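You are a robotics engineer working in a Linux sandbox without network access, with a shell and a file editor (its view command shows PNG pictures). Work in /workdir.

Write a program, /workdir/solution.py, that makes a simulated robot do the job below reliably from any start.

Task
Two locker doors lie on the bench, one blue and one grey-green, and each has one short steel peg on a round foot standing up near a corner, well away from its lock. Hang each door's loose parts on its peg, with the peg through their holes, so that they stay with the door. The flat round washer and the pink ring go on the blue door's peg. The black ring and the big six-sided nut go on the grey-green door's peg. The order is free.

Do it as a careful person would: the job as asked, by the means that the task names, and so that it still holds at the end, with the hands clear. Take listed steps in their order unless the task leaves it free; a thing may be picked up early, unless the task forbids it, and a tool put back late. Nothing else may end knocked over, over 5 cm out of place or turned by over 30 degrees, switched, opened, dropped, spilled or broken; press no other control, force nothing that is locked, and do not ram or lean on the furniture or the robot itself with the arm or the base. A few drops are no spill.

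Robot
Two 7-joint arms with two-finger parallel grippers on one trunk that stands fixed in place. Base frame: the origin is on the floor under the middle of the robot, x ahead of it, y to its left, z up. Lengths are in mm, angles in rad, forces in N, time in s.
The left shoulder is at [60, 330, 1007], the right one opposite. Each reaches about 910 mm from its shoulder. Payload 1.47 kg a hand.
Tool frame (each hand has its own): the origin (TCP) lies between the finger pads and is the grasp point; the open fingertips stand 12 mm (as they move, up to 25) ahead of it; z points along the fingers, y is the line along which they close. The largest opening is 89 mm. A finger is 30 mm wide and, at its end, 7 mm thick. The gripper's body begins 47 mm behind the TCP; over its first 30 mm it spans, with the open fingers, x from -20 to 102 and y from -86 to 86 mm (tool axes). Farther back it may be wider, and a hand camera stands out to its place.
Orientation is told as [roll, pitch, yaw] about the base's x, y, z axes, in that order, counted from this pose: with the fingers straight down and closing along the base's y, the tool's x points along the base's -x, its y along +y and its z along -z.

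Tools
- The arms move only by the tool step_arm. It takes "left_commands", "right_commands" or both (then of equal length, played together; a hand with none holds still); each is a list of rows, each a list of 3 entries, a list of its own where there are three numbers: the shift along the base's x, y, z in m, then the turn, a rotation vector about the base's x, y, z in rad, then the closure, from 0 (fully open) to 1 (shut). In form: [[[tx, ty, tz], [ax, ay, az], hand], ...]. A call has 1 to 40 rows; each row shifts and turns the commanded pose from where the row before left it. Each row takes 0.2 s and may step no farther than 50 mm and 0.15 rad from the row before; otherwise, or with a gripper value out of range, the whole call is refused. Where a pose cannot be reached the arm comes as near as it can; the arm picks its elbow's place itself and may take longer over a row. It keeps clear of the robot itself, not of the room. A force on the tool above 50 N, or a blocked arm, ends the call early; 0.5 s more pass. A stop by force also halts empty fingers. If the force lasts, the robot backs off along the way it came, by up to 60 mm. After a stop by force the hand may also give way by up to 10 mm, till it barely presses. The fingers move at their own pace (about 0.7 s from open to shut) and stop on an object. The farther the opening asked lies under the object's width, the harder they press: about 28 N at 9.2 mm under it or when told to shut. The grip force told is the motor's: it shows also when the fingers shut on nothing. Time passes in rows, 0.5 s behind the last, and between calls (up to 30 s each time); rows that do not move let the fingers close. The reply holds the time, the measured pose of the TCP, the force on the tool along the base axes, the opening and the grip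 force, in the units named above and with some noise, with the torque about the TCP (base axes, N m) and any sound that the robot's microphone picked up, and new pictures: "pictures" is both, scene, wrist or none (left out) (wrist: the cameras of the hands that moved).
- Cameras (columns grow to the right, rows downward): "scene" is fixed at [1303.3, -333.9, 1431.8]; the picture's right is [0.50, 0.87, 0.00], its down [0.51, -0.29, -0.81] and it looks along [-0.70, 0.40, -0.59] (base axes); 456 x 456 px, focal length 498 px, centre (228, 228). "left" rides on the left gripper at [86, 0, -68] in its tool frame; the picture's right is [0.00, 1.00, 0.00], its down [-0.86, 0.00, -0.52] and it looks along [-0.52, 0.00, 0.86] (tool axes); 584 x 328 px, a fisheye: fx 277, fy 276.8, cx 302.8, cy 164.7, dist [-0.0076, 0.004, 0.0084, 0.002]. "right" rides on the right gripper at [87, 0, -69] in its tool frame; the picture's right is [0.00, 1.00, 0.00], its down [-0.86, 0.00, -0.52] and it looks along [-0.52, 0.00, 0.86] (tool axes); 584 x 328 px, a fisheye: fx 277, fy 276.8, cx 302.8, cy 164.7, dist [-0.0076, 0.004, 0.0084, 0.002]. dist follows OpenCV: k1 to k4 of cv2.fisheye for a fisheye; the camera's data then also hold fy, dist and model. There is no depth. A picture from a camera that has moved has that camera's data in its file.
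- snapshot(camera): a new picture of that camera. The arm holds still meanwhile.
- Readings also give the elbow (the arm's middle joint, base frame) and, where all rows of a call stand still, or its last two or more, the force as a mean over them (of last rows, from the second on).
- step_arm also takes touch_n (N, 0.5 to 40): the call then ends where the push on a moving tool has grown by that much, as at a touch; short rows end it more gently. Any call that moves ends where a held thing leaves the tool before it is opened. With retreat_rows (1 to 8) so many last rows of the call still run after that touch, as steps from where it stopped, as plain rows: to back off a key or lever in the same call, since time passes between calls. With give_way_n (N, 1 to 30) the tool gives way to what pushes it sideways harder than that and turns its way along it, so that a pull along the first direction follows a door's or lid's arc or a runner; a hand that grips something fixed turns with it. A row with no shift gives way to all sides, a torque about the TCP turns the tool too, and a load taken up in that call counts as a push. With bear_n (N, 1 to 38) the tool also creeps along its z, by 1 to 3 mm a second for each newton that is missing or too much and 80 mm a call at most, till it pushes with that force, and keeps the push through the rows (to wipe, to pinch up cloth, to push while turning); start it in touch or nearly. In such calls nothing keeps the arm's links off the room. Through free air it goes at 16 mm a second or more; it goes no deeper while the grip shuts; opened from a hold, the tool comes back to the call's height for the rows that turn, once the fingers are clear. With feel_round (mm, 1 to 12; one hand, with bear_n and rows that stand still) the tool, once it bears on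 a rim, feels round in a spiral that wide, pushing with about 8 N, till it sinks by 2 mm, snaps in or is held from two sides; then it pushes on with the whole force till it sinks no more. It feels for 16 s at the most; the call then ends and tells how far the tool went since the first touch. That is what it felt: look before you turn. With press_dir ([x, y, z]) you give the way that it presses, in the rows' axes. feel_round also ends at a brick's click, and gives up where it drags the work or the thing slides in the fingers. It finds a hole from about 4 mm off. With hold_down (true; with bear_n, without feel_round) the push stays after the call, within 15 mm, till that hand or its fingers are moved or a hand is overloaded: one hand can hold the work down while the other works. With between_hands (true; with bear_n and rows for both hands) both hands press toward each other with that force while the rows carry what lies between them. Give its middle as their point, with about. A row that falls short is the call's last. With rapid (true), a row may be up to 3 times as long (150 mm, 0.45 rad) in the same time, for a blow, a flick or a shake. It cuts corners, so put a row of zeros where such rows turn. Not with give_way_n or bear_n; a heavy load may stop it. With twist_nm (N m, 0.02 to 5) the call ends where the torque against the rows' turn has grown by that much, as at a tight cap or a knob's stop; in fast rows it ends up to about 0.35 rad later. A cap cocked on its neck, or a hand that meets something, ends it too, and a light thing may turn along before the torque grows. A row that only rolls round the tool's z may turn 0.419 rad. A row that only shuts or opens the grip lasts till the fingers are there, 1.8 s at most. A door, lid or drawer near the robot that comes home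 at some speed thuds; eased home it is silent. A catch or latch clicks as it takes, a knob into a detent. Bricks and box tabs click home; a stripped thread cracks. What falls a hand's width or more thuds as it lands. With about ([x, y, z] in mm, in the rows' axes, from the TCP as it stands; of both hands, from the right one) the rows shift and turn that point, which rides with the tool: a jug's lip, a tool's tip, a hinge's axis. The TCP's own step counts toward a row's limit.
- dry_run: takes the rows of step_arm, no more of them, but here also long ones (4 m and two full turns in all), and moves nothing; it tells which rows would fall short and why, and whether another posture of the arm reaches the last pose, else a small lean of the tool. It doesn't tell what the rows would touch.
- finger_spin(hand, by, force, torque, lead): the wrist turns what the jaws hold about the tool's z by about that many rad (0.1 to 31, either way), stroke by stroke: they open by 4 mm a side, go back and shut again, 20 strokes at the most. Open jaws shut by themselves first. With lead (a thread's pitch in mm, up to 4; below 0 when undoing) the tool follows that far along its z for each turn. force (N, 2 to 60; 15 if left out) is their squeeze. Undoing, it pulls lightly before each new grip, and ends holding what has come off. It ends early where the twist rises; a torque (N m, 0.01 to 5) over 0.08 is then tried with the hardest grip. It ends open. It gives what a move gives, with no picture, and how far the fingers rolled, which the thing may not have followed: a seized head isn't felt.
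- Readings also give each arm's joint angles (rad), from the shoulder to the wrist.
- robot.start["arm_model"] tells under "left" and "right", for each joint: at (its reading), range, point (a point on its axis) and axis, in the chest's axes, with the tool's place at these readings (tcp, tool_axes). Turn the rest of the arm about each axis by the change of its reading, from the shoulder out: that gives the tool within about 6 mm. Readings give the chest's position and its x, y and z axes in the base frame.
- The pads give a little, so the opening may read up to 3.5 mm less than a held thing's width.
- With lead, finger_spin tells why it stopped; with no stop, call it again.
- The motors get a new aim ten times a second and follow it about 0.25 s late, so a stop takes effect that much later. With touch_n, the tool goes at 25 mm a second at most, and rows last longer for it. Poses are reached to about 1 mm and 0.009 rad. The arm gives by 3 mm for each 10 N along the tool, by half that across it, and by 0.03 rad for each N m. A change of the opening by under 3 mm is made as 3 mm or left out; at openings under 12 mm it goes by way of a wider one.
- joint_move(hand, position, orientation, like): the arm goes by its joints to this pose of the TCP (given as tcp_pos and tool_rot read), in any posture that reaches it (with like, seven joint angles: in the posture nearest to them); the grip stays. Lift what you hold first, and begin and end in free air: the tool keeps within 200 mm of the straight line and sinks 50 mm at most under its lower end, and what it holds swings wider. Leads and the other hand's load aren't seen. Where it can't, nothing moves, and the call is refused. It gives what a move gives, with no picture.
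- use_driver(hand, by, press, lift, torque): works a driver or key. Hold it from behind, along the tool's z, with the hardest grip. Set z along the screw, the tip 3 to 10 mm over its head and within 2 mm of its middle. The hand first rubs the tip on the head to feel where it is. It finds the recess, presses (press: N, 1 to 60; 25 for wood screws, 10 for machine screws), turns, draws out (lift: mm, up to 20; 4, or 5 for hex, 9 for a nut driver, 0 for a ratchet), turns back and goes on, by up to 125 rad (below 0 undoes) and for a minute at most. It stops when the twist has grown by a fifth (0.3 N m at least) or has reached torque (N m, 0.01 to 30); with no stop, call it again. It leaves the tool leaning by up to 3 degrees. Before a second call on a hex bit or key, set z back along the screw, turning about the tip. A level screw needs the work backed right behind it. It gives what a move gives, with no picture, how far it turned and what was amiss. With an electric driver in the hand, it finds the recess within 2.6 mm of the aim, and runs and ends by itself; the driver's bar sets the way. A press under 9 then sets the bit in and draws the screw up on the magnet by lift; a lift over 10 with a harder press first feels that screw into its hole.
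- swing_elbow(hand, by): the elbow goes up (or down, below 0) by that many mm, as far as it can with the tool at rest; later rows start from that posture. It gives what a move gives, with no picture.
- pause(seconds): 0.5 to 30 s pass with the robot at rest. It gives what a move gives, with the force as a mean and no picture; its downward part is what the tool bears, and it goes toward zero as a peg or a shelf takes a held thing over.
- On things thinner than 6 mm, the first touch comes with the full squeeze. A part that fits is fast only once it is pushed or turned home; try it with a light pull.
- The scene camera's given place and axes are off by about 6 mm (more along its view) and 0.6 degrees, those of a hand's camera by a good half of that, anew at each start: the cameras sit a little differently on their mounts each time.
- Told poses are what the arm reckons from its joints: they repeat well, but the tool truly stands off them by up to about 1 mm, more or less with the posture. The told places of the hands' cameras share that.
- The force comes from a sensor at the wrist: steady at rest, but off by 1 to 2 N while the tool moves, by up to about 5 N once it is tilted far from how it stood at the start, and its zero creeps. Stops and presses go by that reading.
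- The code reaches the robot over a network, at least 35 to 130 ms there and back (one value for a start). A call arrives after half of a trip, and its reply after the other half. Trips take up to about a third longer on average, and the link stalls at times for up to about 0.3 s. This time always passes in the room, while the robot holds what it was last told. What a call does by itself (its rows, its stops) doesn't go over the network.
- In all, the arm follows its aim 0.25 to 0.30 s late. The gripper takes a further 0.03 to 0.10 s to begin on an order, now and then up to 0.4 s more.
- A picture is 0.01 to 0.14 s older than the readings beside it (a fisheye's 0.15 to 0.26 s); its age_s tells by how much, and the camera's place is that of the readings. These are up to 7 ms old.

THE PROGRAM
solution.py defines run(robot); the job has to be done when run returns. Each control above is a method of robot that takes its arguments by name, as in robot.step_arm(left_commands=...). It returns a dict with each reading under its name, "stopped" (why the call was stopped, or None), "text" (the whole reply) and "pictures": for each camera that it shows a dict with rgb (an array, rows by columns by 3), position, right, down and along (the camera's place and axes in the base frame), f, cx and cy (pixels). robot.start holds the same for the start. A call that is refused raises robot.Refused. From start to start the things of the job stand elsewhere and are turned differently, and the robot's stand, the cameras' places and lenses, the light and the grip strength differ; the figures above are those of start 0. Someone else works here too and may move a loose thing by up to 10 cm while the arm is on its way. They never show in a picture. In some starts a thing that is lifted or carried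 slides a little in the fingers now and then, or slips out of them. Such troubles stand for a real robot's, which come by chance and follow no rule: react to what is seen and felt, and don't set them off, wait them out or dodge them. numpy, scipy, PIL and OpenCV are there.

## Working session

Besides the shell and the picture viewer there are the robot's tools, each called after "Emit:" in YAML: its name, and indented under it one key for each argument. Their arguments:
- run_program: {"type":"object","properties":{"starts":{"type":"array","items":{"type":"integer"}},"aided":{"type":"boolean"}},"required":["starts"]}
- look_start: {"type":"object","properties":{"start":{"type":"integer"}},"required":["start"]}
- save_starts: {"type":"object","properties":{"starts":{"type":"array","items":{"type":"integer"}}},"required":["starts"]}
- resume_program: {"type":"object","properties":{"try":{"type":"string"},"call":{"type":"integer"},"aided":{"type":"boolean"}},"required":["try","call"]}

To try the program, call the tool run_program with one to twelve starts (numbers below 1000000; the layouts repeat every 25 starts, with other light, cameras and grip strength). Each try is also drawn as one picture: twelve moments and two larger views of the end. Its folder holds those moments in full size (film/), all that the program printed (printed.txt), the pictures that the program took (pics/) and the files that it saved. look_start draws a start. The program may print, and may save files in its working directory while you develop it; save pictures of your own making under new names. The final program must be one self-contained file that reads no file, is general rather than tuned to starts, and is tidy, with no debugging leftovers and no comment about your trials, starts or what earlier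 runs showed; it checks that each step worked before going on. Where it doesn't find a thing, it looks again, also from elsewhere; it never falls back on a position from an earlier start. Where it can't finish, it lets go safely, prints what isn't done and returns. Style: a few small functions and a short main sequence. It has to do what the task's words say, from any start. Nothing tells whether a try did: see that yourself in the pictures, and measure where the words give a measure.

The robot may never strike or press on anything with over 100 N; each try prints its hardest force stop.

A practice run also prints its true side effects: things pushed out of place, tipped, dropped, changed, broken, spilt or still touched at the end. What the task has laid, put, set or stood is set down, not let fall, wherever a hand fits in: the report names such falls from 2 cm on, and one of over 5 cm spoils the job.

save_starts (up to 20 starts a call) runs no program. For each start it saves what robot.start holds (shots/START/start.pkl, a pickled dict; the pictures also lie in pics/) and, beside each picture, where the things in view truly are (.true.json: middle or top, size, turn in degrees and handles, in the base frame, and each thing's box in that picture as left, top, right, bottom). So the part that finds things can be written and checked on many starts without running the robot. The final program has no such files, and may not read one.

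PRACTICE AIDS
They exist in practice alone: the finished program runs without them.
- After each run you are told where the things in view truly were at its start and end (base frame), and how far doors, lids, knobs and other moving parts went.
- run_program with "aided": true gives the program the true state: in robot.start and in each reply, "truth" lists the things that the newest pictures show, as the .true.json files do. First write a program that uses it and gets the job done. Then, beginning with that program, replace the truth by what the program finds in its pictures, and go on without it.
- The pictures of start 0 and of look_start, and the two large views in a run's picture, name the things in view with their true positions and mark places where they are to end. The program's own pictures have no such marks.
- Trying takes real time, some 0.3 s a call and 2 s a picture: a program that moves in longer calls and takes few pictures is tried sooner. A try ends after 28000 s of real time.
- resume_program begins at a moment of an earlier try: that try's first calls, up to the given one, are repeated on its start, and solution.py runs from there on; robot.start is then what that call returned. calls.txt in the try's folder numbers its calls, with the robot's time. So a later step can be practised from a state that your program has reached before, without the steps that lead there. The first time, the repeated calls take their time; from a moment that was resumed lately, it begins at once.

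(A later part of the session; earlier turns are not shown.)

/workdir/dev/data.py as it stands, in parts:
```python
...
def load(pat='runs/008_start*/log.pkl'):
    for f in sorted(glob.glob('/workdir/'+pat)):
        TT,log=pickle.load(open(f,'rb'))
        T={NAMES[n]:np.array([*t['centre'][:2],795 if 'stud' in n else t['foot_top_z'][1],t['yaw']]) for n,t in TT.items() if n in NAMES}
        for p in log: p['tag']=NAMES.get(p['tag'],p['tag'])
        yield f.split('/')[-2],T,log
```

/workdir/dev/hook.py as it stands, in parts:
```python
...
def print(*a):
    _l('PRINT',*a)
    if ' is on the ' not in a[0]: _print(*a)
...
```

View /tmp/a.png

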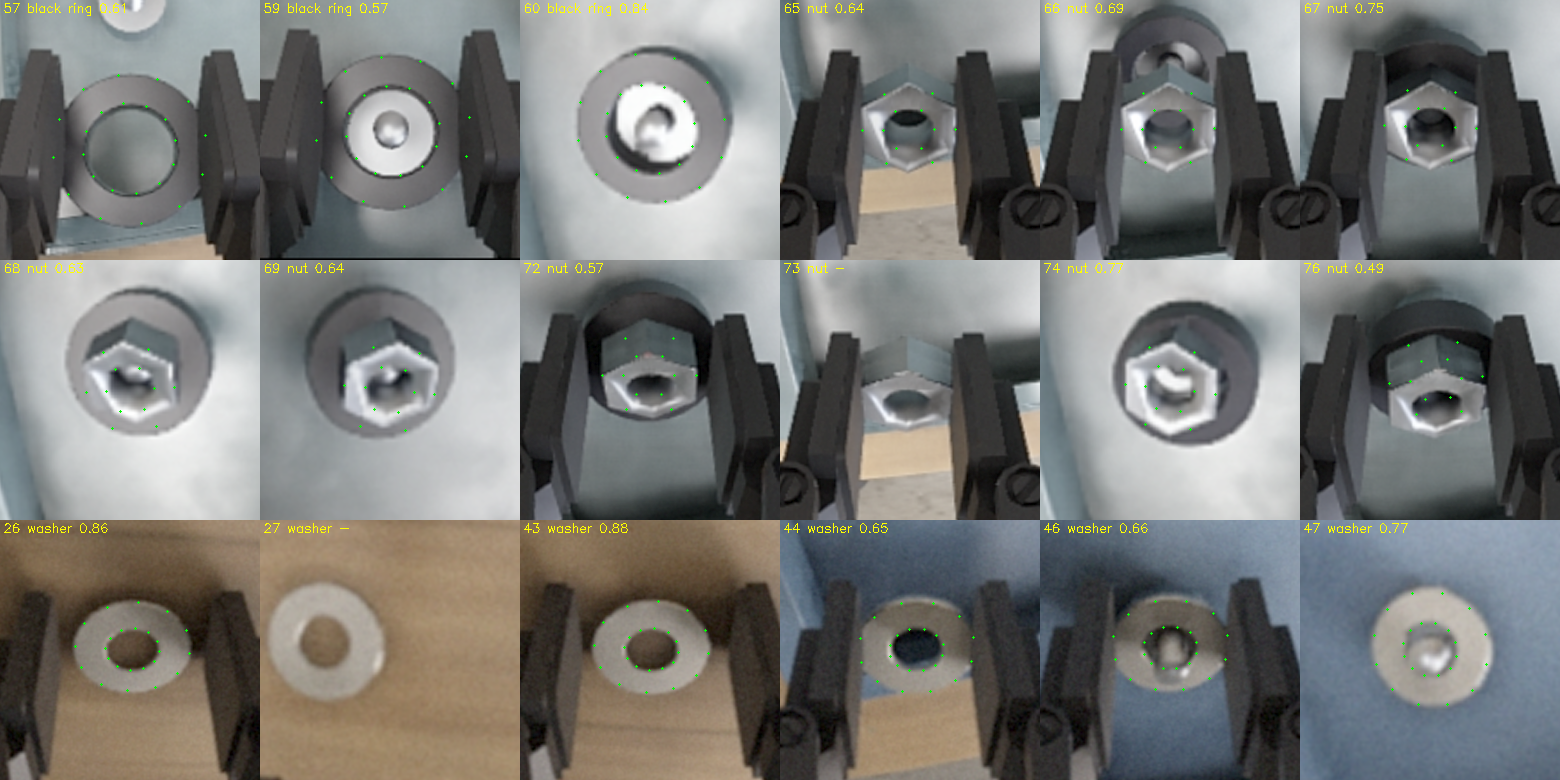

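```bash
cd /workdir && cat dev/main.py
```

```text
"""Hang each locker door's loose parts on its peg, guided by the hand cameras and by touch.

Lengths are in mm and angles in rad, in the robot's base frame. A thing's place is the middle of
its top face (a peg's: of its foot). A hand's pose is (x, y, z, heading, tilt): the fingers close
level and lean by tilt from straight down toward the heading, with the camera on their upper side.
"""
from collections import namedtuple
from itertools import product

import cv2
import numpy as np
from numpy.linalg import norm
from scipy.optimize import least_squares
from scipy.spatial.transform import Rotation

# Size of a thing; then how it is taken (opening, least tilt, height of the fingertips over its
# underside) and how far off its peg's axis it may be let go.
Thing = namedtuple("Thing", "radius hole height opening tilt lift play", defaults=[0] * 4)
THINGS = {
    "washer": Thing(16, 7.5, 3, 41, 0.0, 0.0, 1.5),
    "pink ring": Thing(20, 12, 12, 48, 0.3, 1.5, 2.0),
    "black ring": Thing(20, 12, 12, 48, 0.3, 1.5, 1.5),
    "nut": Thing(12, 6.5, 13, 33, 0.3, 2.5, 1.2),
    "peg": Thing(13, 0, 12),
}
# The pegs are short, so the thinner part goes on first and the peg still enters the other.
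JOBS = {"blue": ["washer", "pink ring"], "grey-green": ["black ring", "nut"]}

BENCH = 780.0
FOOT_TOP, PEG_TIP, DOOR_RIM, CARRY = BENCH + np.array([15, 29, 30, 48])
PEG_RADIUS = 4.5
UP = np.array([0.0, 0.0, 1.0])
CAMERA, CAMERA_LEAN = np.array([86, 0, -68]), 0.545  # in the tool frame
FINGERTIP = np.array([-15, 0, 25.4])  # the lowest edge of the leaning fingers
TILTS = np.arange(0, 1.16, 0.05)
NEAR_LOOK, FAR_LOOK = 190, 290
SURVEY = np.array(list(product((520, 680, 840), (-420, -140, 140, 420), [BENCH])))
ATTEMPTS = 8

Match = namedtuple("Match", "score place yaw")


class Setback(Exception):
    """A step did not work; the message says which."""


# ---------------------------------------------------------------- geometry

def level(heading):
    return np.stack([np.cos(heading), np.sin(heading), np.zeros_like(heading)], -1)


def apart(a, b):
    return norm((a - b)[..., :2], axis=-1)


def tool_axes(heading, tilt):
    ahead, cos, sin = level(heading), np.cos(tilt), np.sin(tilt)
    return np.column_stack([cos * ahead + sin * UP, np.cross(ahead, UP), sin * ahead - cos * UP])


def pose_for(point, heading, tilt, tool_point):
    """The pose that brings a point of the tool frame to a point of the room."""
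    return np.r_[point - tool_axes(heading, tilt) @ tool_point, heading, tilt]


def raised(pose, by):
    return pose + [0, 0, by, 0, 0]


# ---------------------------------------------------------------- pictures

def project(picture, points, mount=np.zeros(6)):
    """Pixels of points in a fisheye picture; mount shifts and turns the camera from its told place."""
    axes = np.column_stack([picture["right"], picture["down"], picture["along"]])
    local = ((points - picture["position"]) @ axes - mount[:3]) @ cv2.Rodrigues(mount[3:])[0]
    radius = norm(local[..., :2], axis=-1, keepdims=True) + 1e-9
    angle = np.arctan2(radius, local[..., 2:])
    angle *= np.polyval([*picture["dist"][::-1], 1], angle ** 2)
    return local[..., :2] * angle / radius * [picture["f"], picture["fy"]] + [picture["cx"], picture["cy"]]


def sample(picture, points):
    """Colours at a 2-D array of points; NaN outside the picture."""
    pixels = project(picture, points, picture["mount"]).astype(np.float32)
    colours = cv2.remap(picture["rgb"].astype(np.float32), pixels, None, cv2.INTER_CUBIC,
                        borderValue=(np.nan,) * 3)
    return np.maximum(colours, 0) + 10


def grid(centre, span, scale):
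    steps = np.arange(-span * scale, span * scale + 1) / scale
    return centre + np.stack(np.meshgrid(steps, steps, 0, indexing="ij"), -1)[:, :, 0]


def log_colour(picture, place, radius):
    """Median log (red, green, blue) on a level circle."""
    circle = place + radius * level(np.linspace(0, 2 * np.pi, 36))
    return np.log(np.median(sample(picture, circle[None])[0], axis=0))


def wood_warmth(picture):
    """The log of red over blue above which a colour is the bench's wood."""
    rgb = picture["rgb"][::4, ::4] + 10.0
    return 0.55 * np.percentile(np.log(rgb[..., 0] / rgb[..., 2]), 85)


def has_colour_of(name, picture, place):
    thing = THINGS[name]
    red, green, blue = log_colour(picture, place, thing.radius - 3.5)
    pink, brass = red + blue - 2 * green > 0.2, green - blue > 0.25
    return {"pink ring": pink, "black ring": not pink}.get(name, not (pink or brass))


def edge_field(view, scale):
    """Edges as complex numbers: twice the direction, with a strength that levels off at 1."""
    along_x, along_y = np.gradient(cv2.GaussianBlur(np.sqrt(view), (0, 0), 0.4 + 0.3 * scale), axis=(0, 1))
    field = np.nan_to_num(((along_x + 1j * along_y) ** 2).sum(-1))
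    strength = np.sqrt(np.abs(field)) + 1e-6
    return field / (strength * (strength + 0.15 / np.sqrt(scale)))


def outline_kernel(name, yaw, scale):
    """The edge field that a thing's top face gives: its rim and its hole."""
    thing = THINGS[name]
    normals = circle = np.exp(2j * np.pi * (np.arange(120) + 0.5) / 120)
    if name == "nut":
        normals = np.exp(1j * np.pi / 3 * np.round(np.angle(circle) * 3 / np.pi))
    points = thing.radius * circle / (circle / normals).real
    if thing.hole:
        inner = circle[::4 if name == "nut" else 2]
        points, normals = np.r_[points, thing.hole * inner], np.r_[normals, inner]
    points, normals = points * np.exp(1j * yaw) * scale, normals * np.exp(1j * yaw)
    steps = np.arange(-(thing.radius + 3) * scale, (thing.radius + 3) * scale + 1)[:, None]
    rows, columns = (np.maximum(1 - np.abs(steps - p), 0) for p in (points.real, points.imag))
    return (rows * normals ** 2) @ columns.T / len(points)


def matches(picture, name, around, span, scale, least):
    """Where the thing's outline shows on the level of a place, best first."""
    margin = 26
    field = edge_field(sample(picture, grid(around, span + margin, scale)), scale)
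    yaws = np.arange(6 * scale if name == "nut" else 1) * np.pi / (18 * scale)
    scores = np.array([sum(cv2.filter2D(np.float32(part(field)), -1, part(outline_kernel(name, yaw, scale)))
                           for part in (np.real, np.imag)) for yaw in yaws])
    scores = scores[:, margin * scale:-margin * scale, margin * scale:-margin * scale]
    if name == "nut":  # round things fit as well when the outline is turned from flats to corners
        scores = np.minimum(scores, 2.5 * (scores - np.roll(scores, len(yaws) // 2, axis=0)))
    best, places = scores.max(0), grid(around, span, scale)
    peaks = (best == cv2.dilate(best, np.ones((15 * scale,) * 2))) & (best > least)
    found = [Match(best[i, j], places[i, j], yaws[scores[:, i, j].argmax()]) for i, j in np.argwhere(peaks)]
    return sorted(found, key=lambda m: -m.score)


def see(picture, name, around, span=12):
    """The thing in a close picture, about where it is expected."""
    found = matches(picture, name, around, span, 4, 0.42)
    if not found:
        raise Setback(f"the {name} is not where it was expected")
    return found[0]


def intersect(pictures, places, leeway):
    """The point that several pictures show at these places, and the change of the camera's mount
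    that suits them best. leeway: how far the point and the mount are likely to be off."""
    pixels = [project(picture, place, picture["mount"]) for picture, place in zip(pictures, places)]
    guess = np.mean(places, axis=0)

    def misfit(scaled):
        point, change = guess + (scaled * leeway)[:3], (scaled * leeway)[3:]
        return np.r_[np.ravel([project(picture, point, picture["mount"] + change) - pixel
                               for picture, pixel in zip(pictures, pixels)]), scaled]

    change = least_squares(misfit, np.zeros(9)).x * leeway
    return guess + change[:3], change[3:]


def likely_places(pictures, name, tops, taken):
    """The few best places for a thing in pictures from high up, away from the taken ones."""
    found = []
    for picture, top in product(pictures, tops):
        drop = (top - picture["position"][2]) / picture["along"][2]
        found += [m for m in matches(picture, name, picture["position"] + drop * picture["along"], 240, 1, 0.5)
                  if has_colour_of(name, picture, m.place)]
    places = []
    for match in sorted(found, key=lambda m: -m.score):
        if all(apart(match.place, other) > 22 for other in places + taken):
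            places.append(match.place)
    return places[:4]


def map_rims(pictures):
    """Points on the borders of all that stands on the bench, at the height of the doors' rims."""
    points = grid(np.r_[SURVEY.mean(0)[:2], DOOR_RIM], 720, 0.5)
    wood = np.zeros(points.shape[:2], bool)
    for picture in pictures:
        red, _, blue = cv2.split(cv2.GaussianBlur(sample(picture, points), (0, 0), 0.6))
        near = apart(points, picture["position"]) < 330
        wood |= near & (np.log(red / blue) > wood_warmth(picture)) & (red > 0.5 * np.median(picture["rgb"]))
    things = cv2.morphologyEx(np.uint8(~wood), cv2.MORPH_OPEN, np.ones((5, 5)))
    return points[things > cv2.erode(things, np.ones((15, 15)))]


# ---------------------------------------------------------------- the hands

class Hand:
    def __init__(self, robot, side):
        outward = 1 if side == "left" else -1
        self.robot, self.side, self.reply = robot, side, robot.start
        self.shoulder = np.array([60, 330 * outward, 1007])
        self.rest = np.array([450, 520 * outward, 1020, 0, 0])
        self.closure, self.mount = 0.0, np.zeros(6)
        self.pegs = {}  # as this hand's own camera measured them
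        self.took_at = None

    def read(self, name):
        return np.array(self.reply[f"{self.side}_{name}"])

    @property
    def tcp(self):
        return self.read("tcp_pos")

    @property
    def axes(self):
        return Rotation.from_euler("xyz", self.read("tool_rot")).as_matrix() * [-1, 1, -1]

    def heading_to(self, place):
        return np.arctan2(*(place - self.shoulder)[1::-1])

    def reaches(self, pose):
        """Whether the wrist, 247 mm behind the TCP and 76 mm to its side, is well within reach."""
        forward = tool_axes(*pose[3:])[:, 2]
        to_wrist = pose[:3] - 247 * forward - self.shoulder
        return np.hypot(to_wrist @ forward, norm(np.cross(to_wrist, forward)) - 76) < 640

    def play(self, shift=0 * UP, turn=0 * UP, step=40, rows=1, **options):
        rows = int(np.clip(np.ceil(max(norm(shift) / step, norm(turn) / 0.14)), rows, 40))
        row = [(shift / rows / 1000).tolist(), (turn / rows).tolist(), self.closure]
        self.reply = self.robot.step_arm(**{f"{self.side}_commands": [row] * rows}, **options)

    def turn_to(self, pose):
        return Rotation.from_matrix(tool_axes(*pose[3:]) @ self.axes.T).as_rotvec()

    def move(self, pose, step=40):
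        for _ in range(3):
            self.play(pose[:3] - self.tcp, self.turn_to(pose), step)
            if self.reply["stopped"]:
                raise Setback(f"the {self.side} hand was stopped on its way")
            if norm(pose[:3] - self.tcp) < 4 and norm(self.turn_to(pose)) < 0.03:
                return
        raise Setback(f"the {self.side} hand fell short of its goal")

    def feel_to(self, tcp):
        """Go slowly toward a point, until a light touch."""
        self.play(tcp - self.tcp, step=1.5, touch_n=2)

    def rise(self):
        """Go straight up until the fingertips are clear of the doors."""
        self.play(max(CARRY + 2 - (self.tcp + self.axes @ FINGERTIP)[2], 10) * UP, step=15)

    def grip(self, opening):
        self.closure = 1 - opening / 89
        self.play()

    def holds(self):
        return self.closure == 1 and self.read("finger_gap") > 18

    def look(self):
        self.play(rows=4, pictures="wrist")
        return dict(self.reply["pictures"][self.side], mount=self.mount)

    def look_at(self, place, height, sideways=0, swing=0, least_tilt=0.3):
        heading, self.closure = self.heading_to(place) + swing, 0.0
        for tilt in TILTS[TILTS >= least_tilt]:
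            back = height * np.tan(tilt - CAMERA_LEAN)
            eye = place + height * UP - back * level(heading) + sideways * level(heading + np.pi / 2)
            pose = pose_for(eye, heading, tilt, CAMERA)
            if self.reaches(pose):
                break
        self.move(pose)
        return self.look()

    def turn_camera_outward(self):
        """Go to rest and make the half turn of the wrist, the way round that its range allows."""
        last_axis = self.robot.start["arm_model"][self.side]["axis"][-1]
        way = np.sign(self.read("joint angles")[-1] * last_axis[2])
        for heading in (np.pi, np.pi / 2, 0):
            self.move(np.r_[self.rest[:3], way * heading, 0])

    def park(self):
        if norm(self.tcp - self.rest[:3]) > 20:
            self.play(max(self.rest[2] - 60 - self.tcp[2], 0) * UP)
            self.move(self.rest)

    def let_go(self):
        """After a setback: set down what is still held where it was taken, and get clear."""
        self.play(rows=3)
        if self.holds():
            self.rise()
            self.move(raised(self.took_at, self.tcp[2] - self.took_at[2]), step=20)
            self.feel_to(self.took_at[:3] - 5 * UP)
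            self.grip(self.read("finger_gap") + 10)
        self.rise()


# ---------------------------------------------------------------- finding things

class Bench:
    """The two hands, and what is known about the things before them."""

    def __init__(self, robot):
        self.hands = [Hand(robot, side) for side in ("left", "right")]
        self.places, self.pegs = {}, {}
        self.hung = {door: [] for door in JOBS}
        self.rims = None

    def hand_for(self, *places):
        """The hand that has the shorter reach to these places; the other gets out of its way."""
        hand, other = sorted(self.hands, key=lambda h: apart(np.array(places), h.shoulder).max())
        other.park()
        return hand

    def survey(self, spots):
        spots = sorted(spots, key=lambda spot: (spot[1], spot[0]))
        return [self.hand_for(spot).look_at(spot, FAR_LOOK, least_tilt=0.5) for spot in spots]

    def others(self, name):
        return [place for other, place in self.places.items() if other != name]


def inspect(hand, name, place):
    """Measure a thing's place, height and turn from two close pictures."""
    pictures = [hand.look_at(place, NEAR_LOOK, sideways) for sideways in (-45, 45)]
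    for _ in range(2):
        found = [see(picture, name, place, 16) for picture in pictures]
        place, _ = intersect(pictures, [m.place for m in found], np.r_[50, 50, 50, np.zeros(6)])
    if apart(found[0].place, found[1].place) > 2.5 or place[2] < BENCH + THINGS[name].height - 6:
        raise Setback(f"two pictures of the {name} do not agree")
    if not any(has_colour_of(name, picture, place) for picture in pictures):
        raise Setback(f"what looks like the {name} has another colour")
    return max(found, key=lambda m: m.score)._replace(place=place)


def calibrate(hand, peg):
    """Look at a peg from several sides, to learn its place and how the camera sits on the hand."""
    views = ((175, -90, -0.8, 0.35), (175, 90, -0.8, 0.35), (145, 0, 0, 0), (175, 0, 0, 0.6),
             (175, -90, 0.8, 0.35), (175, 90, 0.8, 0.35))
    pictures = [hand.look_at(peg, *view) for view in views]
    for _ in range(2):
        pictures = [dict(picture, mount=hand.mount) for picture in pictures]
        places = [see(picture, "peg", peg, 18).place for picture in pictures]
        peg, change = intersect(pictures, places, np.r_[50, 50, 0.7, 3, 3, 7, [0.005] * 3])
        hand.mount = hand.mount + change
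    return peg


def find_pegs(bench):
    """Survey the bench, tell the doors apart by colour and calibrate each hand on its nearer peg."""
    pictures = []
    for shift in ((0, 0, 0), (-60, 140, 0), (40, -70, 0)):
        pictures += bench.survey(SURVEY + shift)
        pegs = [place for place in likely_places(pictures, "peg", [FOOT_TOP], [])
                if stands_on_door(pictures, place)][:2]
        if len(pegs) == 2:
            break
    else:
        raise Setback("the two pegs were not found")
    first, second = (np.array([log_colour(picture, peg, 32) for picture in pictures]) for peg in pegs)
    if np.nanmedian((first - second) @ [0, -1, 1]) < 0:
        pegs.reverse()
    bench.pegs, bench.rims = dict(zip(JOBS, pegs)), map_rims(pictures)
    for name in ("pink ring", "black ring", "washer", "nut"):
        for place in likely_places(pictures, name, [BENCH + THINGS[name].height], pegs + bench.others(name))[:1]:
            bench.places[name] = place
    for hand, other in (bench.hands, bench.hands[::-1]):
        other.park()
        door = min(JOBS, key=lambda d: apart(bench.pegs[d], hand.shoulder))
        bench.pegs[door] = hand.pegs[door] = calibrate(hand, bench.pegs[door])


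def stands_on_door(pictures, place):
    picture = min(pictures, key=lambda p: apart(p["position"], place))
    red, _, blue = log_colour(picture, place - 12 * UP, 32)
    return red - blue < wood_warmth(picture)


def search(bench, name):
    """Places to try for a part: where it was last, then around there, then all over the bench."""
    tops = BENCH + THINGS[name].height + np.array([0, 20, 40])
    surveys = [SURVEY, SURVEY + (-60, 140, 0)]
    if name in bench.places:
        yield bench.places[name]
        surveys.insert(0, np.r_[bench.places[name][:2], BENCH] - [(0, 0, 0), (70, 0, 0)])
    for spots in surveys:
        yield from likely_places(bench.survey(spots), name, tops, bench.others(name))


def find(bench, name, door):
    for place in search(bench, name):
        hand = bench.hand_for(place, bench.pegs[door])
        try:
            seen = inspect(hand, name, place)
        except Setback:
            continue
        bench.places[name] = seen.place
        return hand, seen
    raise Setback(f"the {name} was not found")


# ---------------------------------------------------------------- taking and hanging

def obstacles(bench, name, place):
    """Points near a part that the fingers have to keep off."""
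    circle = level(np.linspace(0, 2 * np.pi, 24))
    points = np.vstack([bench.rims] + [other + 20 * circle for other in bench.others(name)]
                       + [peg + THINGS["peg"].radius * circle for peg in bench.pegs.values()])
    distance = apart(points, place)
    return points[(distance > THINGS[name].radius + 2) & (distance < 120)]


def plan_grasp(hand, name, seen, peg, points, blocked):
    """The pose, fingertips level with the part's underside, that leaves the fingers the most room."""
    part, straight = THINGS[name], hand.heading_to(seen.place)
    headings = seen.yaw + np.arange(-3.5, 3) * np.pi / 3 if name == "nut" else straight + np.arange(-16, 17) / 10
    plans = []
    for heading in headings[np.abs(headings - straight) < 1.61]:
        for tilt in TILTS[TILTS >= part.tilt]:
            # Leaning fingers end in a wedge; the part belongs in the middle of its width.
            depth, slope = (part.height - part.lift) / 2, np.tan(tilt) + 1e-6
            ahead = (min(depth / slope, 30 * np.cos(tilt)) - depth * slope) / 2
            pose = pose_for(seen.place - part.height * UP - ahead * level(heading), heading, tilt, FINGERTIP)
            over_peg = pose_for(np.r_[peg[:2], CARRY], hand.heading_to(peg), tilt, FINGERTIP)
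            if all(map(hand.reaches, (pose, raised(pose, 55), over_peg))):
                along = (points - seen.place) @ level(heading) + ahead
                across = np.abs((points - seen.place) @ level(heading + np.pi / 2))
                room = np.max([across - part.opening / 2 - 14, along - 27 * np.cos(tilt), -30 * slope - along], 0)
                merit = room.min(initial=5) - 3 * abs(heading - straight) - 10 * tilt
                plans.append((merit - 30 * sum(abs(heading - h) < 0.5 for h in blocked), pose))
                break
    if not plans:
        raise Setback(f"the {name} is out of reach")
    return max(plans, key=lambda plan: plan[0])[1]


def drag(hand, name, place, points):
    """Hook the shut fingertips into a part's hole and draw it to where there is more room."""
    goals = place + 25 * level(np.arange(16) * np.pi / 8)
    goal = max(goals, key=lambda g: apart(points, g).min(initial=60) - 0.2 * apart(g, hand.shoulder))
    poses = [pose_for(place - THINGS[name].height * UP, hand.heading_to(place), tilt, FINGERTIP)
             for tilt in TILTS[TILTS >= 0.6]]
    pose = next((p for p in poses if hand.reaches(raised(p, 55))), poses[-1])
    hand.move(raised(pose, 55))
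    hand.grip(0)
    hand.feel_to(pose[:3])
    hand.play(goal - place - UP, step=3, touch_n=12)
    hand.rise()
    return goal


def pick(bench, hand, name, seen, door, blocked):
    """Take a part and lift it; returns its place in the tool frame."""
    part, points = THINGS[name], obstacles(bench, name, seen.place)
    pose = plan_grasp(hand, name, seen, bench.pegs[door], points, blocked)
    hand.move(raised(pose, 55))
    hand.grip(part.opening)
    hand.feel_to(pose[:3] - 5 * UP)
    above = hand.tcp[2] - pose[2] if hand.reply["stopped"] else 0
    place = see(hand.look(), name, seen.place + (above < 5) * above * UP).place
    if apart(place, seen.place) > 6:
        raise Setback(f"the {name} has moved")
    if above >= 5:
        blocked.append(pose[3])
        if len(blocked) % 2:
            hand.rise()
            bench.places[name] = drag(hand, name, seen.place, points)
        raise Setback(f"there was no room for the fingers beside the {name}")
    if part.lift:
        hand.play(part.lift * UP)
    hand.grip(0)
    hand.took_at = np.r_[hand.tcp, pose[3:]]
    if not abs(hand.read("finger_gap") - 2 * part.radius) < 7:
        hand.grip(part.opening)
        raise Setback(f"the fingers did not get the {name}")
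    held = (place - hand.tcp) @ hand.axes
    hand.rise()
    return held


def see_held(hand, name, picture, held):
    if not hand.holds():
        raise Setback(f"the {name} slipped out of the fingers")
    return see(picture, name, hand.tcp + hand.axes @ held).place


def hang(bench, hand, name, held, door):
    """Carry a part to its peg, lower it until it rests there and let go; returns where it belongs."""
    part, stack, peg = THINGS[name], bench.hung[door], bench.pegs[door]
    seat = FOOT_TOP + sum(THINGS[other].height for other in stack)
    heading, tilt = hand.heading_to(peg), hand.took_at[4]
    if not hand.holds():
        raise Setback(f"the {name} slipped out of the fingers")
    short_of_peg = np.r_[peg[:2], CARRY + part.height] - 58 * level(heading)
    hand.move(pose_for(short_of_peg, heading, tilt, held), step=20)
    picture = hand.look()
    target = see(picture, stack[-1] if stack else "peg", np.r_[peg[:2], seat]).place
    if stack and door in hand.pegs and apart(hand.pegs[door], target) < 8:
        target = np.r_[hand.pegs[door][:2], seat]
    target = target + part.height * UP
    hover = target + (PEG_TIP + 6 - seat) * UP
    hand.play((hover - see_held(hand, name, picture, held)) * [1, 1, 0], step=15)
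    for tries_left in range(4, -1, -1):
        hand.play((hover - see_held(hand, name, hand.look(), held)), step=5)
        hand.feel_to(hand.tcp + (target - hover - 5 * UP))
        picture = hand.look()
        place = see_held(hand, name, picture, held)
        if abs(place[2] - target[2]) < 7:
            place = see(picture, name, np.r_[place[:2], target[2]]).place
            held = (place - hand.tcp) @ hand.axes
            if apart(place, target) < (part.play if tries_left else part.hole - PEG_RADIUS):
                hand.grip(part.opening)
                hand.rise()
                return target
        hand.play(max(hover[2] - place[2], 4) * UP, step=5)
    raise Setback(f"the {name} did not go onto the peg")


def hang_part(bench, name, door):
    """Find, take, hang and check one part, starting afresh after each setback."""
    blocked = []
    for _ in range(ATTEMPTS):
        hand, seen = find(bench, name, door)
        try:
            held = pick(bench, hand, name, seen, door, blocked)
            try:
                target = hang(bench, hand, name, held, door)
            except Setback:
                hand.play(rows=3)
                if not hand.holds():
                    bench.places[name] = np.r_[(hand.tcp + hand.axes @ held)[:2], BENCH + THINGS[name].height]
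                raise
            bench.places[name] = target
            place = inspect(hand, name, target).place
            if apart(place, target) < THINGS[name].hole - PEG_RADIUS + 0.5 and abs(place[2] - target[2]) < 4:
                bench.hung[door].append(name)
                return
            print(f"The {name} does not sit right on its peg.")
        except Setback as setback:
            print(f"Trying again: {setback}.")
            hand.let_go()
    raise Setback(f"the {name} could not be hung in {ATTEMPTS} attempts")


def run(robot):
    bench = Bench(robot)
    try:
        for hand in bench.hands:
            hand.turn_camera_outward()
        find_pegs(bench)
        for door, names in JOBS.items():
            for name in names:
                try:
                    hang_part(bench, name, door)
                except Setback as setback:
                    print(f"Giving up: {setback}.")
        for hand in bench.hands:
            hand.park()
    except (Setback, robot.Refused) as setback:
        print(f"Stopping: {setback}.")
    for door, names in JOBS.items():
        for name in names:
            print(f"The {name} is {'on' if name in bench.hung[door] else 'NOT on'} the {door} door's peg.")
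```

```bash
cd /workdir && cat dev/hook.py && cat dev/show.py && cat dev/crop.py && ls runs dev
```

```text
# ======== development logging (not part of the final program) ========
import pickle as _pk, traceback as _tb
_LOG=[]; _PICS=[]; _T={}
_N={'washer':'washer','handle ring':'pink ring','black handle ring':'black ring','big nut':'nut',"blue locker door's stay stud":'bluepeg',"teal locker door's stay stud":'tealpeg'}
def _l(*a): _LOG.append(' '.join(str(np.round(x,2).tolist()) if isinstance(x,(np.ndarray,float,np.floating)) else str(x) for x in a))
_play=Hand.play
def _hplay(s,*a,**k):
    _play(s,*a,**k); r=s.reply
    for t in r.get('truth') or []:
        if t['name'] in _N: _T[_N[t['name']]]=t
    _l(f"  {r['time_s']:6.1f} {s.side[0]} tcp",s.tcp,'rot',s.read('tool_rot'),'gap',s.read('finger_gap'),'F',s.read('ft_force'),'q',np.round(s.read('joint angles'),1),('STOP '+r['stopped'][:110]) if r['stopped'] else '', 'PIC%d'%len(_PICS) if 'pictures' in k else '')
Hand.play=_hplay
_look=Hand.look
def _hlook(s):
    p=_look(s); p['n']=len(_PICS); p['truth']={_N[t['name']]:t for t in s.reply.get('truth') or [] if t['name'] in _N}; p['tcp']=s.tcp; p['axes']=s.axes; p['gap']=s.read('finger_gap'); _PICS.append(p); return p
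Hand.look=_hlook
_see=see
def see(picture,name,around,*a,**k):
    try: m=_see(picture,name,around,*a,**k)
    except Setback:
        _l('    see',picture['n'],name,'FAILED around',around,picture['truth'].get(name,{}).get('centre','')); picture.setdefault('fits',[]).append((name,around,None)); raise
    picture.setdefault('fits',[]).append((name,around,m._asdict()))
    ts=[t for n,t in picture['truth'].items() if n==name or name=='peg' and n.endswith('peg')]
    e=''
    if ts:
        t=min(ts,key=lambda t:apart(np.array(t['centre']),m.place)); e=f"ERR {np.round(m.place-[*t['centre'][:2],795 if name=='peg' else t['foot_top_z'][1]],1).tolist()} tilt {t['tilt']}"
    _l('    see',picture['n'],name,round(float(m.score),2),m.place,'d',m.place-around,e); return m
def _wrap(n):
    f=globals()[n]
    def g(*a,**k):
        _l(n.upper(),*[x for x in a if isinstance(x,str) or isinstance(x,np.ndarray) and x.size<6])
        try: r=f(*a,**k)
        except Setback as e: _l(n.upper(),'SETBACK',e); raise
        _l(n.upper(),'->',r if not isinstance(r,list) else [np.round(x).tolist() for x in r]); return r
    globals()[n]=g
for _n in ('likely_places','inspect','calibrate','plan_grasp','drag','pick','hang'): _wrap(_n)
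_cal=calibrate
def calibrate(h,p):
    r=_cal(h,p); _l('MOUNT',h.side,h.mount*[1,1,1,1e3,1e3,1e3]); return r
_run=run; _print=print
def print(*a):
    _l('PRINT',*a)
    if ' is on the ' not in a[0]: _print(*a)
def run(robot):
    try: _run(robot)
    except Exception: _print(_tb.format_exc()[-900:])
    open('log.txt','w').write('\n'.join(_LOG)); _pk.dump(_PICS,open('log.pkl','wb'))
import sys,re
# usage: show.py run from_pattern n [all]
L=open(f'runs/{sys.argv[1]}/log.txt').read().split('\n')
a,b=int(sys.argv[2]),int(sys.argv[3])
for i,l in enumerate(L[a:b],a):
    if re.search(r'gap 8[789]',l) and 'STOP' not in l and len(sys.argv)<5: continue
    l=re.sub(r' q \[.*?\]','',l) if len(sys.argv)<5 else l
    l=re.sub(r'STOP stopped in (row \d+) \(\w+ hand\): (the force on the tool changed by as much as was asked)?',r'STOP \1 ',l).replace('; the commanded pose now','|').replace('np.float32','').replace('np.float64','').replace(', ',' ')
    print(i,re.sub(r'\|.*','',l)[:150])
import sys,pickle; sys.path.insert(0,'dev')
import main as M, numpy as np, cv2
from PIL import Image
def tile(p,size=260,raw=False):
    fits=p.get('fits',[])
    name,around,m=fits[-1] if fits else (None,p['tcp']+p['axes']@[0,0,20],None)
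    c=M.project(p,np.array(around),p['mount']); r=max(30,int(277*34/np.linalg.norm(p['position']-around)))
    k=size/(2*r); A=np.array([[k,0,size/2-k*c[0]],[0,k,size/2-k*c[1]]])
    im=cv2.warpAffine(np.ascontiguousarray(p['rgb']),A,(size,size),flags=cv2.INTER_CUBIC)
    im=(255*(im/255.)**.7).astype(np.uint8)
    if m and not raw:
        t=M.THINGS[name]; a=np.arange(12)*np.pi/6+m['yaw']
        for rr in (t.radius,t.hole):
            for q in M.project(p,m['place']+rr*M.level(a[::2] if name=='nut' else a),p['mount']): cv2.circle(im,tuple(np.int32(A@[*q,1])),1,(0,255,0),-1)
    cv2.putText(im,f"{p['n']} {name} {m['score']:.2f}" if m else f"{p['n']} {name} -",(3,12),0,.42,(255,255,0),1)
    return im
if __name__=='__main__':
    T=[]
    for a in sys.argv[1:]:
        r,ns=a.split(':'); P=pickle.load(open(f'runs/{r}/log.pkl','rb'))
        T+=[tile(P[int(n)]) for n in ns.split(',')]
    w=min(6,len(T)); T+=[T[0]*0]*(-len(T)%w)
    Image.fromarray(np.vstack([np.hstack(T[i:i+w]) for i in range(0,len(T),w)])).save('/tmp/a.png')
dev:
cam.py
common.py
crop.py
data.py
hook.py
main.py
show.py
t1.py
t2.py
t3.py
t4.py
t5.py
t6.py
vis.py

runs:
002_start0
003_start0
004_start0
005_start3
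006_start3
007_start0
008_start1
008_start3
008_start4
008_start5
008_start8
008_start9
009_start0
010_start0
010_start1
010_start3
```

```bash
cd /workdir && ls shots/0 shots/0/pics 2>/dev/null; python3 - <<'E'
import json,glob,pickle
f=sorted(glob.glob('shots/0/**/*scene*.true.json',recursive=True))[0]
for t in json.load(open(f)) if isinstance(json.load(open(f)),list) else json.load(open(f)).get('things',[]):
    print({k:v for k,v in t.items() if k!='box'})
for r in ('010_start3','010_start0','010_start1'):
    P=pickle.load(open(f'runs/{r}/log.pkl','rb'))
    last=None
    print(r)
    for p in P:
        t=p['truth']
        if 'nut' in t and 'black ring' in t and 'tealpeg' in t:
            import numpy as np
            c=np.array(t['tealpeg']['centre'])
            if np.hypot(*(np.array(t['nut']['centre'])-c)[:2])<10:
                s=[(np.round(np.array(t[n]['centre'])-[*c[:2],0],1).tolist(),t[n]['yaw'],t[n]['tilt'],t[n]['foot_top_z']) for n in ('nut','black ring')]
                if s!=last: print(p['n'],round(float(p['gap']),1),s)
                last=s
E
```

```text
shots/0:
pics
start.pkl

shots/0/pics:
000_left.json
000_left.png
000_left.true.json
000_right.json
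000_right.png
000_right.true.json
000_scene.json
000_scene.png
000_scene.true.json
{'name': 'washer', 'centre': [722.0, 383.0, 781.0], 'size': [33.0, 33.0, 3.0], 'yaw': 85.0, 'tilt': 0, 'foot_top_z': [780.0, 783.0]}
{'name': "blue locker door's stay stud", 'centre': [754.0, 145.0, 796.0], 'size': [26.0, 25.0, 26.0], 'yaw': -90.0, 'tilt': 0, 'foot_top_z': [783.0, 809.0]}
{'name': 'handle ring', 'centre': [624.0, 8.0, 786.0], 'size': [41.0, 36.0, 12.0], 'yaw': -152.0, 'tilt': 0, 'foot_top_z': [780.0, 792.0]}
{'name': 'black handle ring', 'centre': [850.0, -165.0, 786.0], 'size': [41.0, 36.0, 12.0], 'yaw': -94.0, 'tilt': 0, 'foot_top_z': [780.0, 792.0]}
{'name': "teal locker door's stay stud", 'centre': [754.0, -325.0, 796.0], 'size': [26.0, 25.0, 26.0], 'yaw': -90.0, 'tilt': 0, 'foot_top_z': [783.0, 809.0]}
{'name': 'big nut', 'centre': [692.0, -120.0, 786.0], 'size': [28.0, 24.0, 13.0], 'yaw': -154.0, 'tilt': 0, 'foot_top_z': [780.0, 793.0]}
{'name': 'near latch rod of the blue locker door', 'centre': [756.0, -13.0, 793.0], 'moves': 'slides', 'axis': [-1.0, 0.0, 0.0], 'now': 0.0, 'shut_open': [0.0, 16.0]}
010_start3
66 24.0 [([0.0, 0.0, 835.0], 171.0, 1, [829.0, 842.0]), ([0.0, 0.0, 801.0], 172.0, 0, [795.0, 807.0])]
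67 24.0 [([1.0, -1.0, 813.0], 171.0, 1, [807.0, 820.0]), ([0.0, 0.0, 801.0], 171.0, 0, [795.0, 807.0])]
68 88.8 [([-1.0, 0.0, 811.0], 171.0, 22, [800.0, 822.0]), ([0.0, 0.0, 801.0], 171.0, 0, [795.0, 807.0])]
72 33.2 [([-1.0, -1.0, 811.0], 171.0, 22, [800.0, 823.0]), ([0.0, 0.0, 801.0], 172.0, 1, [795.0, 808.0])]
74 88.8 [([-3.0, 1.0, 813.0], 163.0, 13, [803.0, 824.0]), ([-5.0, 1.0, 800.0], 162.0, 13, [789.0, 812.0])]
76 32.4 [([-5.0, 0.0, 813.0], 163.0, 19, [802.0, 825.0]), ([-5.0, 0.0, 800.0], 162.0, 19, [786.0, 814.0])]
010_start0
72 23.9 [([-1.0, 0.0, 834.0], -179.0, 2, [826.0, 841.0]), ([1.0, 0.0, 801.0], -106.0, 0, [795.0, 807.0])]
73 23.9 [([-2.0, 0.0, 814.0], -179.0, 2, [807.0, 821.0]), ([1.0, 0.0, 801.0], -106.0, 0, [795.0, 807.0])]
74 23.9 [([-1.0, 0.0, 822.0], -179.0, 2, [814.0, 829.0]), ([1.0, 0.0, 801.0], -106.0, 0, [795.0, 807.0])]
75 23.9 [([0.0, 0.0, 814.0], -179.0, 2, [807.0, 821.0]), ([1.0, 0.0, 801.0], -106.0, 1, [795.0, 807.0])]
76 88.8 [([-1.0, 0.0, 813.0], -179.0, 0, [807.0, 820.0]), ([1.0, 0.0, 801.0], -106.0, 0, [795.0, 807.0])]
010_start1
57 23.9 [([0.0, -2.0, 835.0], 57.0, 0, [828.0, 841.0]), ([1.0, 0.0, 801.0], -2.0, 0, [795.0, 807.0])]
58 23.9 [([1.0, 0.0, 813.0], 57.0, 0, [807.0, 820.0]), ([1.0, 0.0, 801.0], -2.0, 0, [795.0, 807.0])]
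59 23.9 [([1.0, 0.0, 821.0], 57.0, 0, [814.0, 828.0]), ([1.0, 0.0, 801.0], -2.0, 0, [795.0, 807.0])]
60 23.9 [([0.0, 0.0, 813.0], 57.0, 0, [807.0, 820.0]), ([1.0, 0.0, 801.0], -2.0, 0, [795.0, 807.0])]
```

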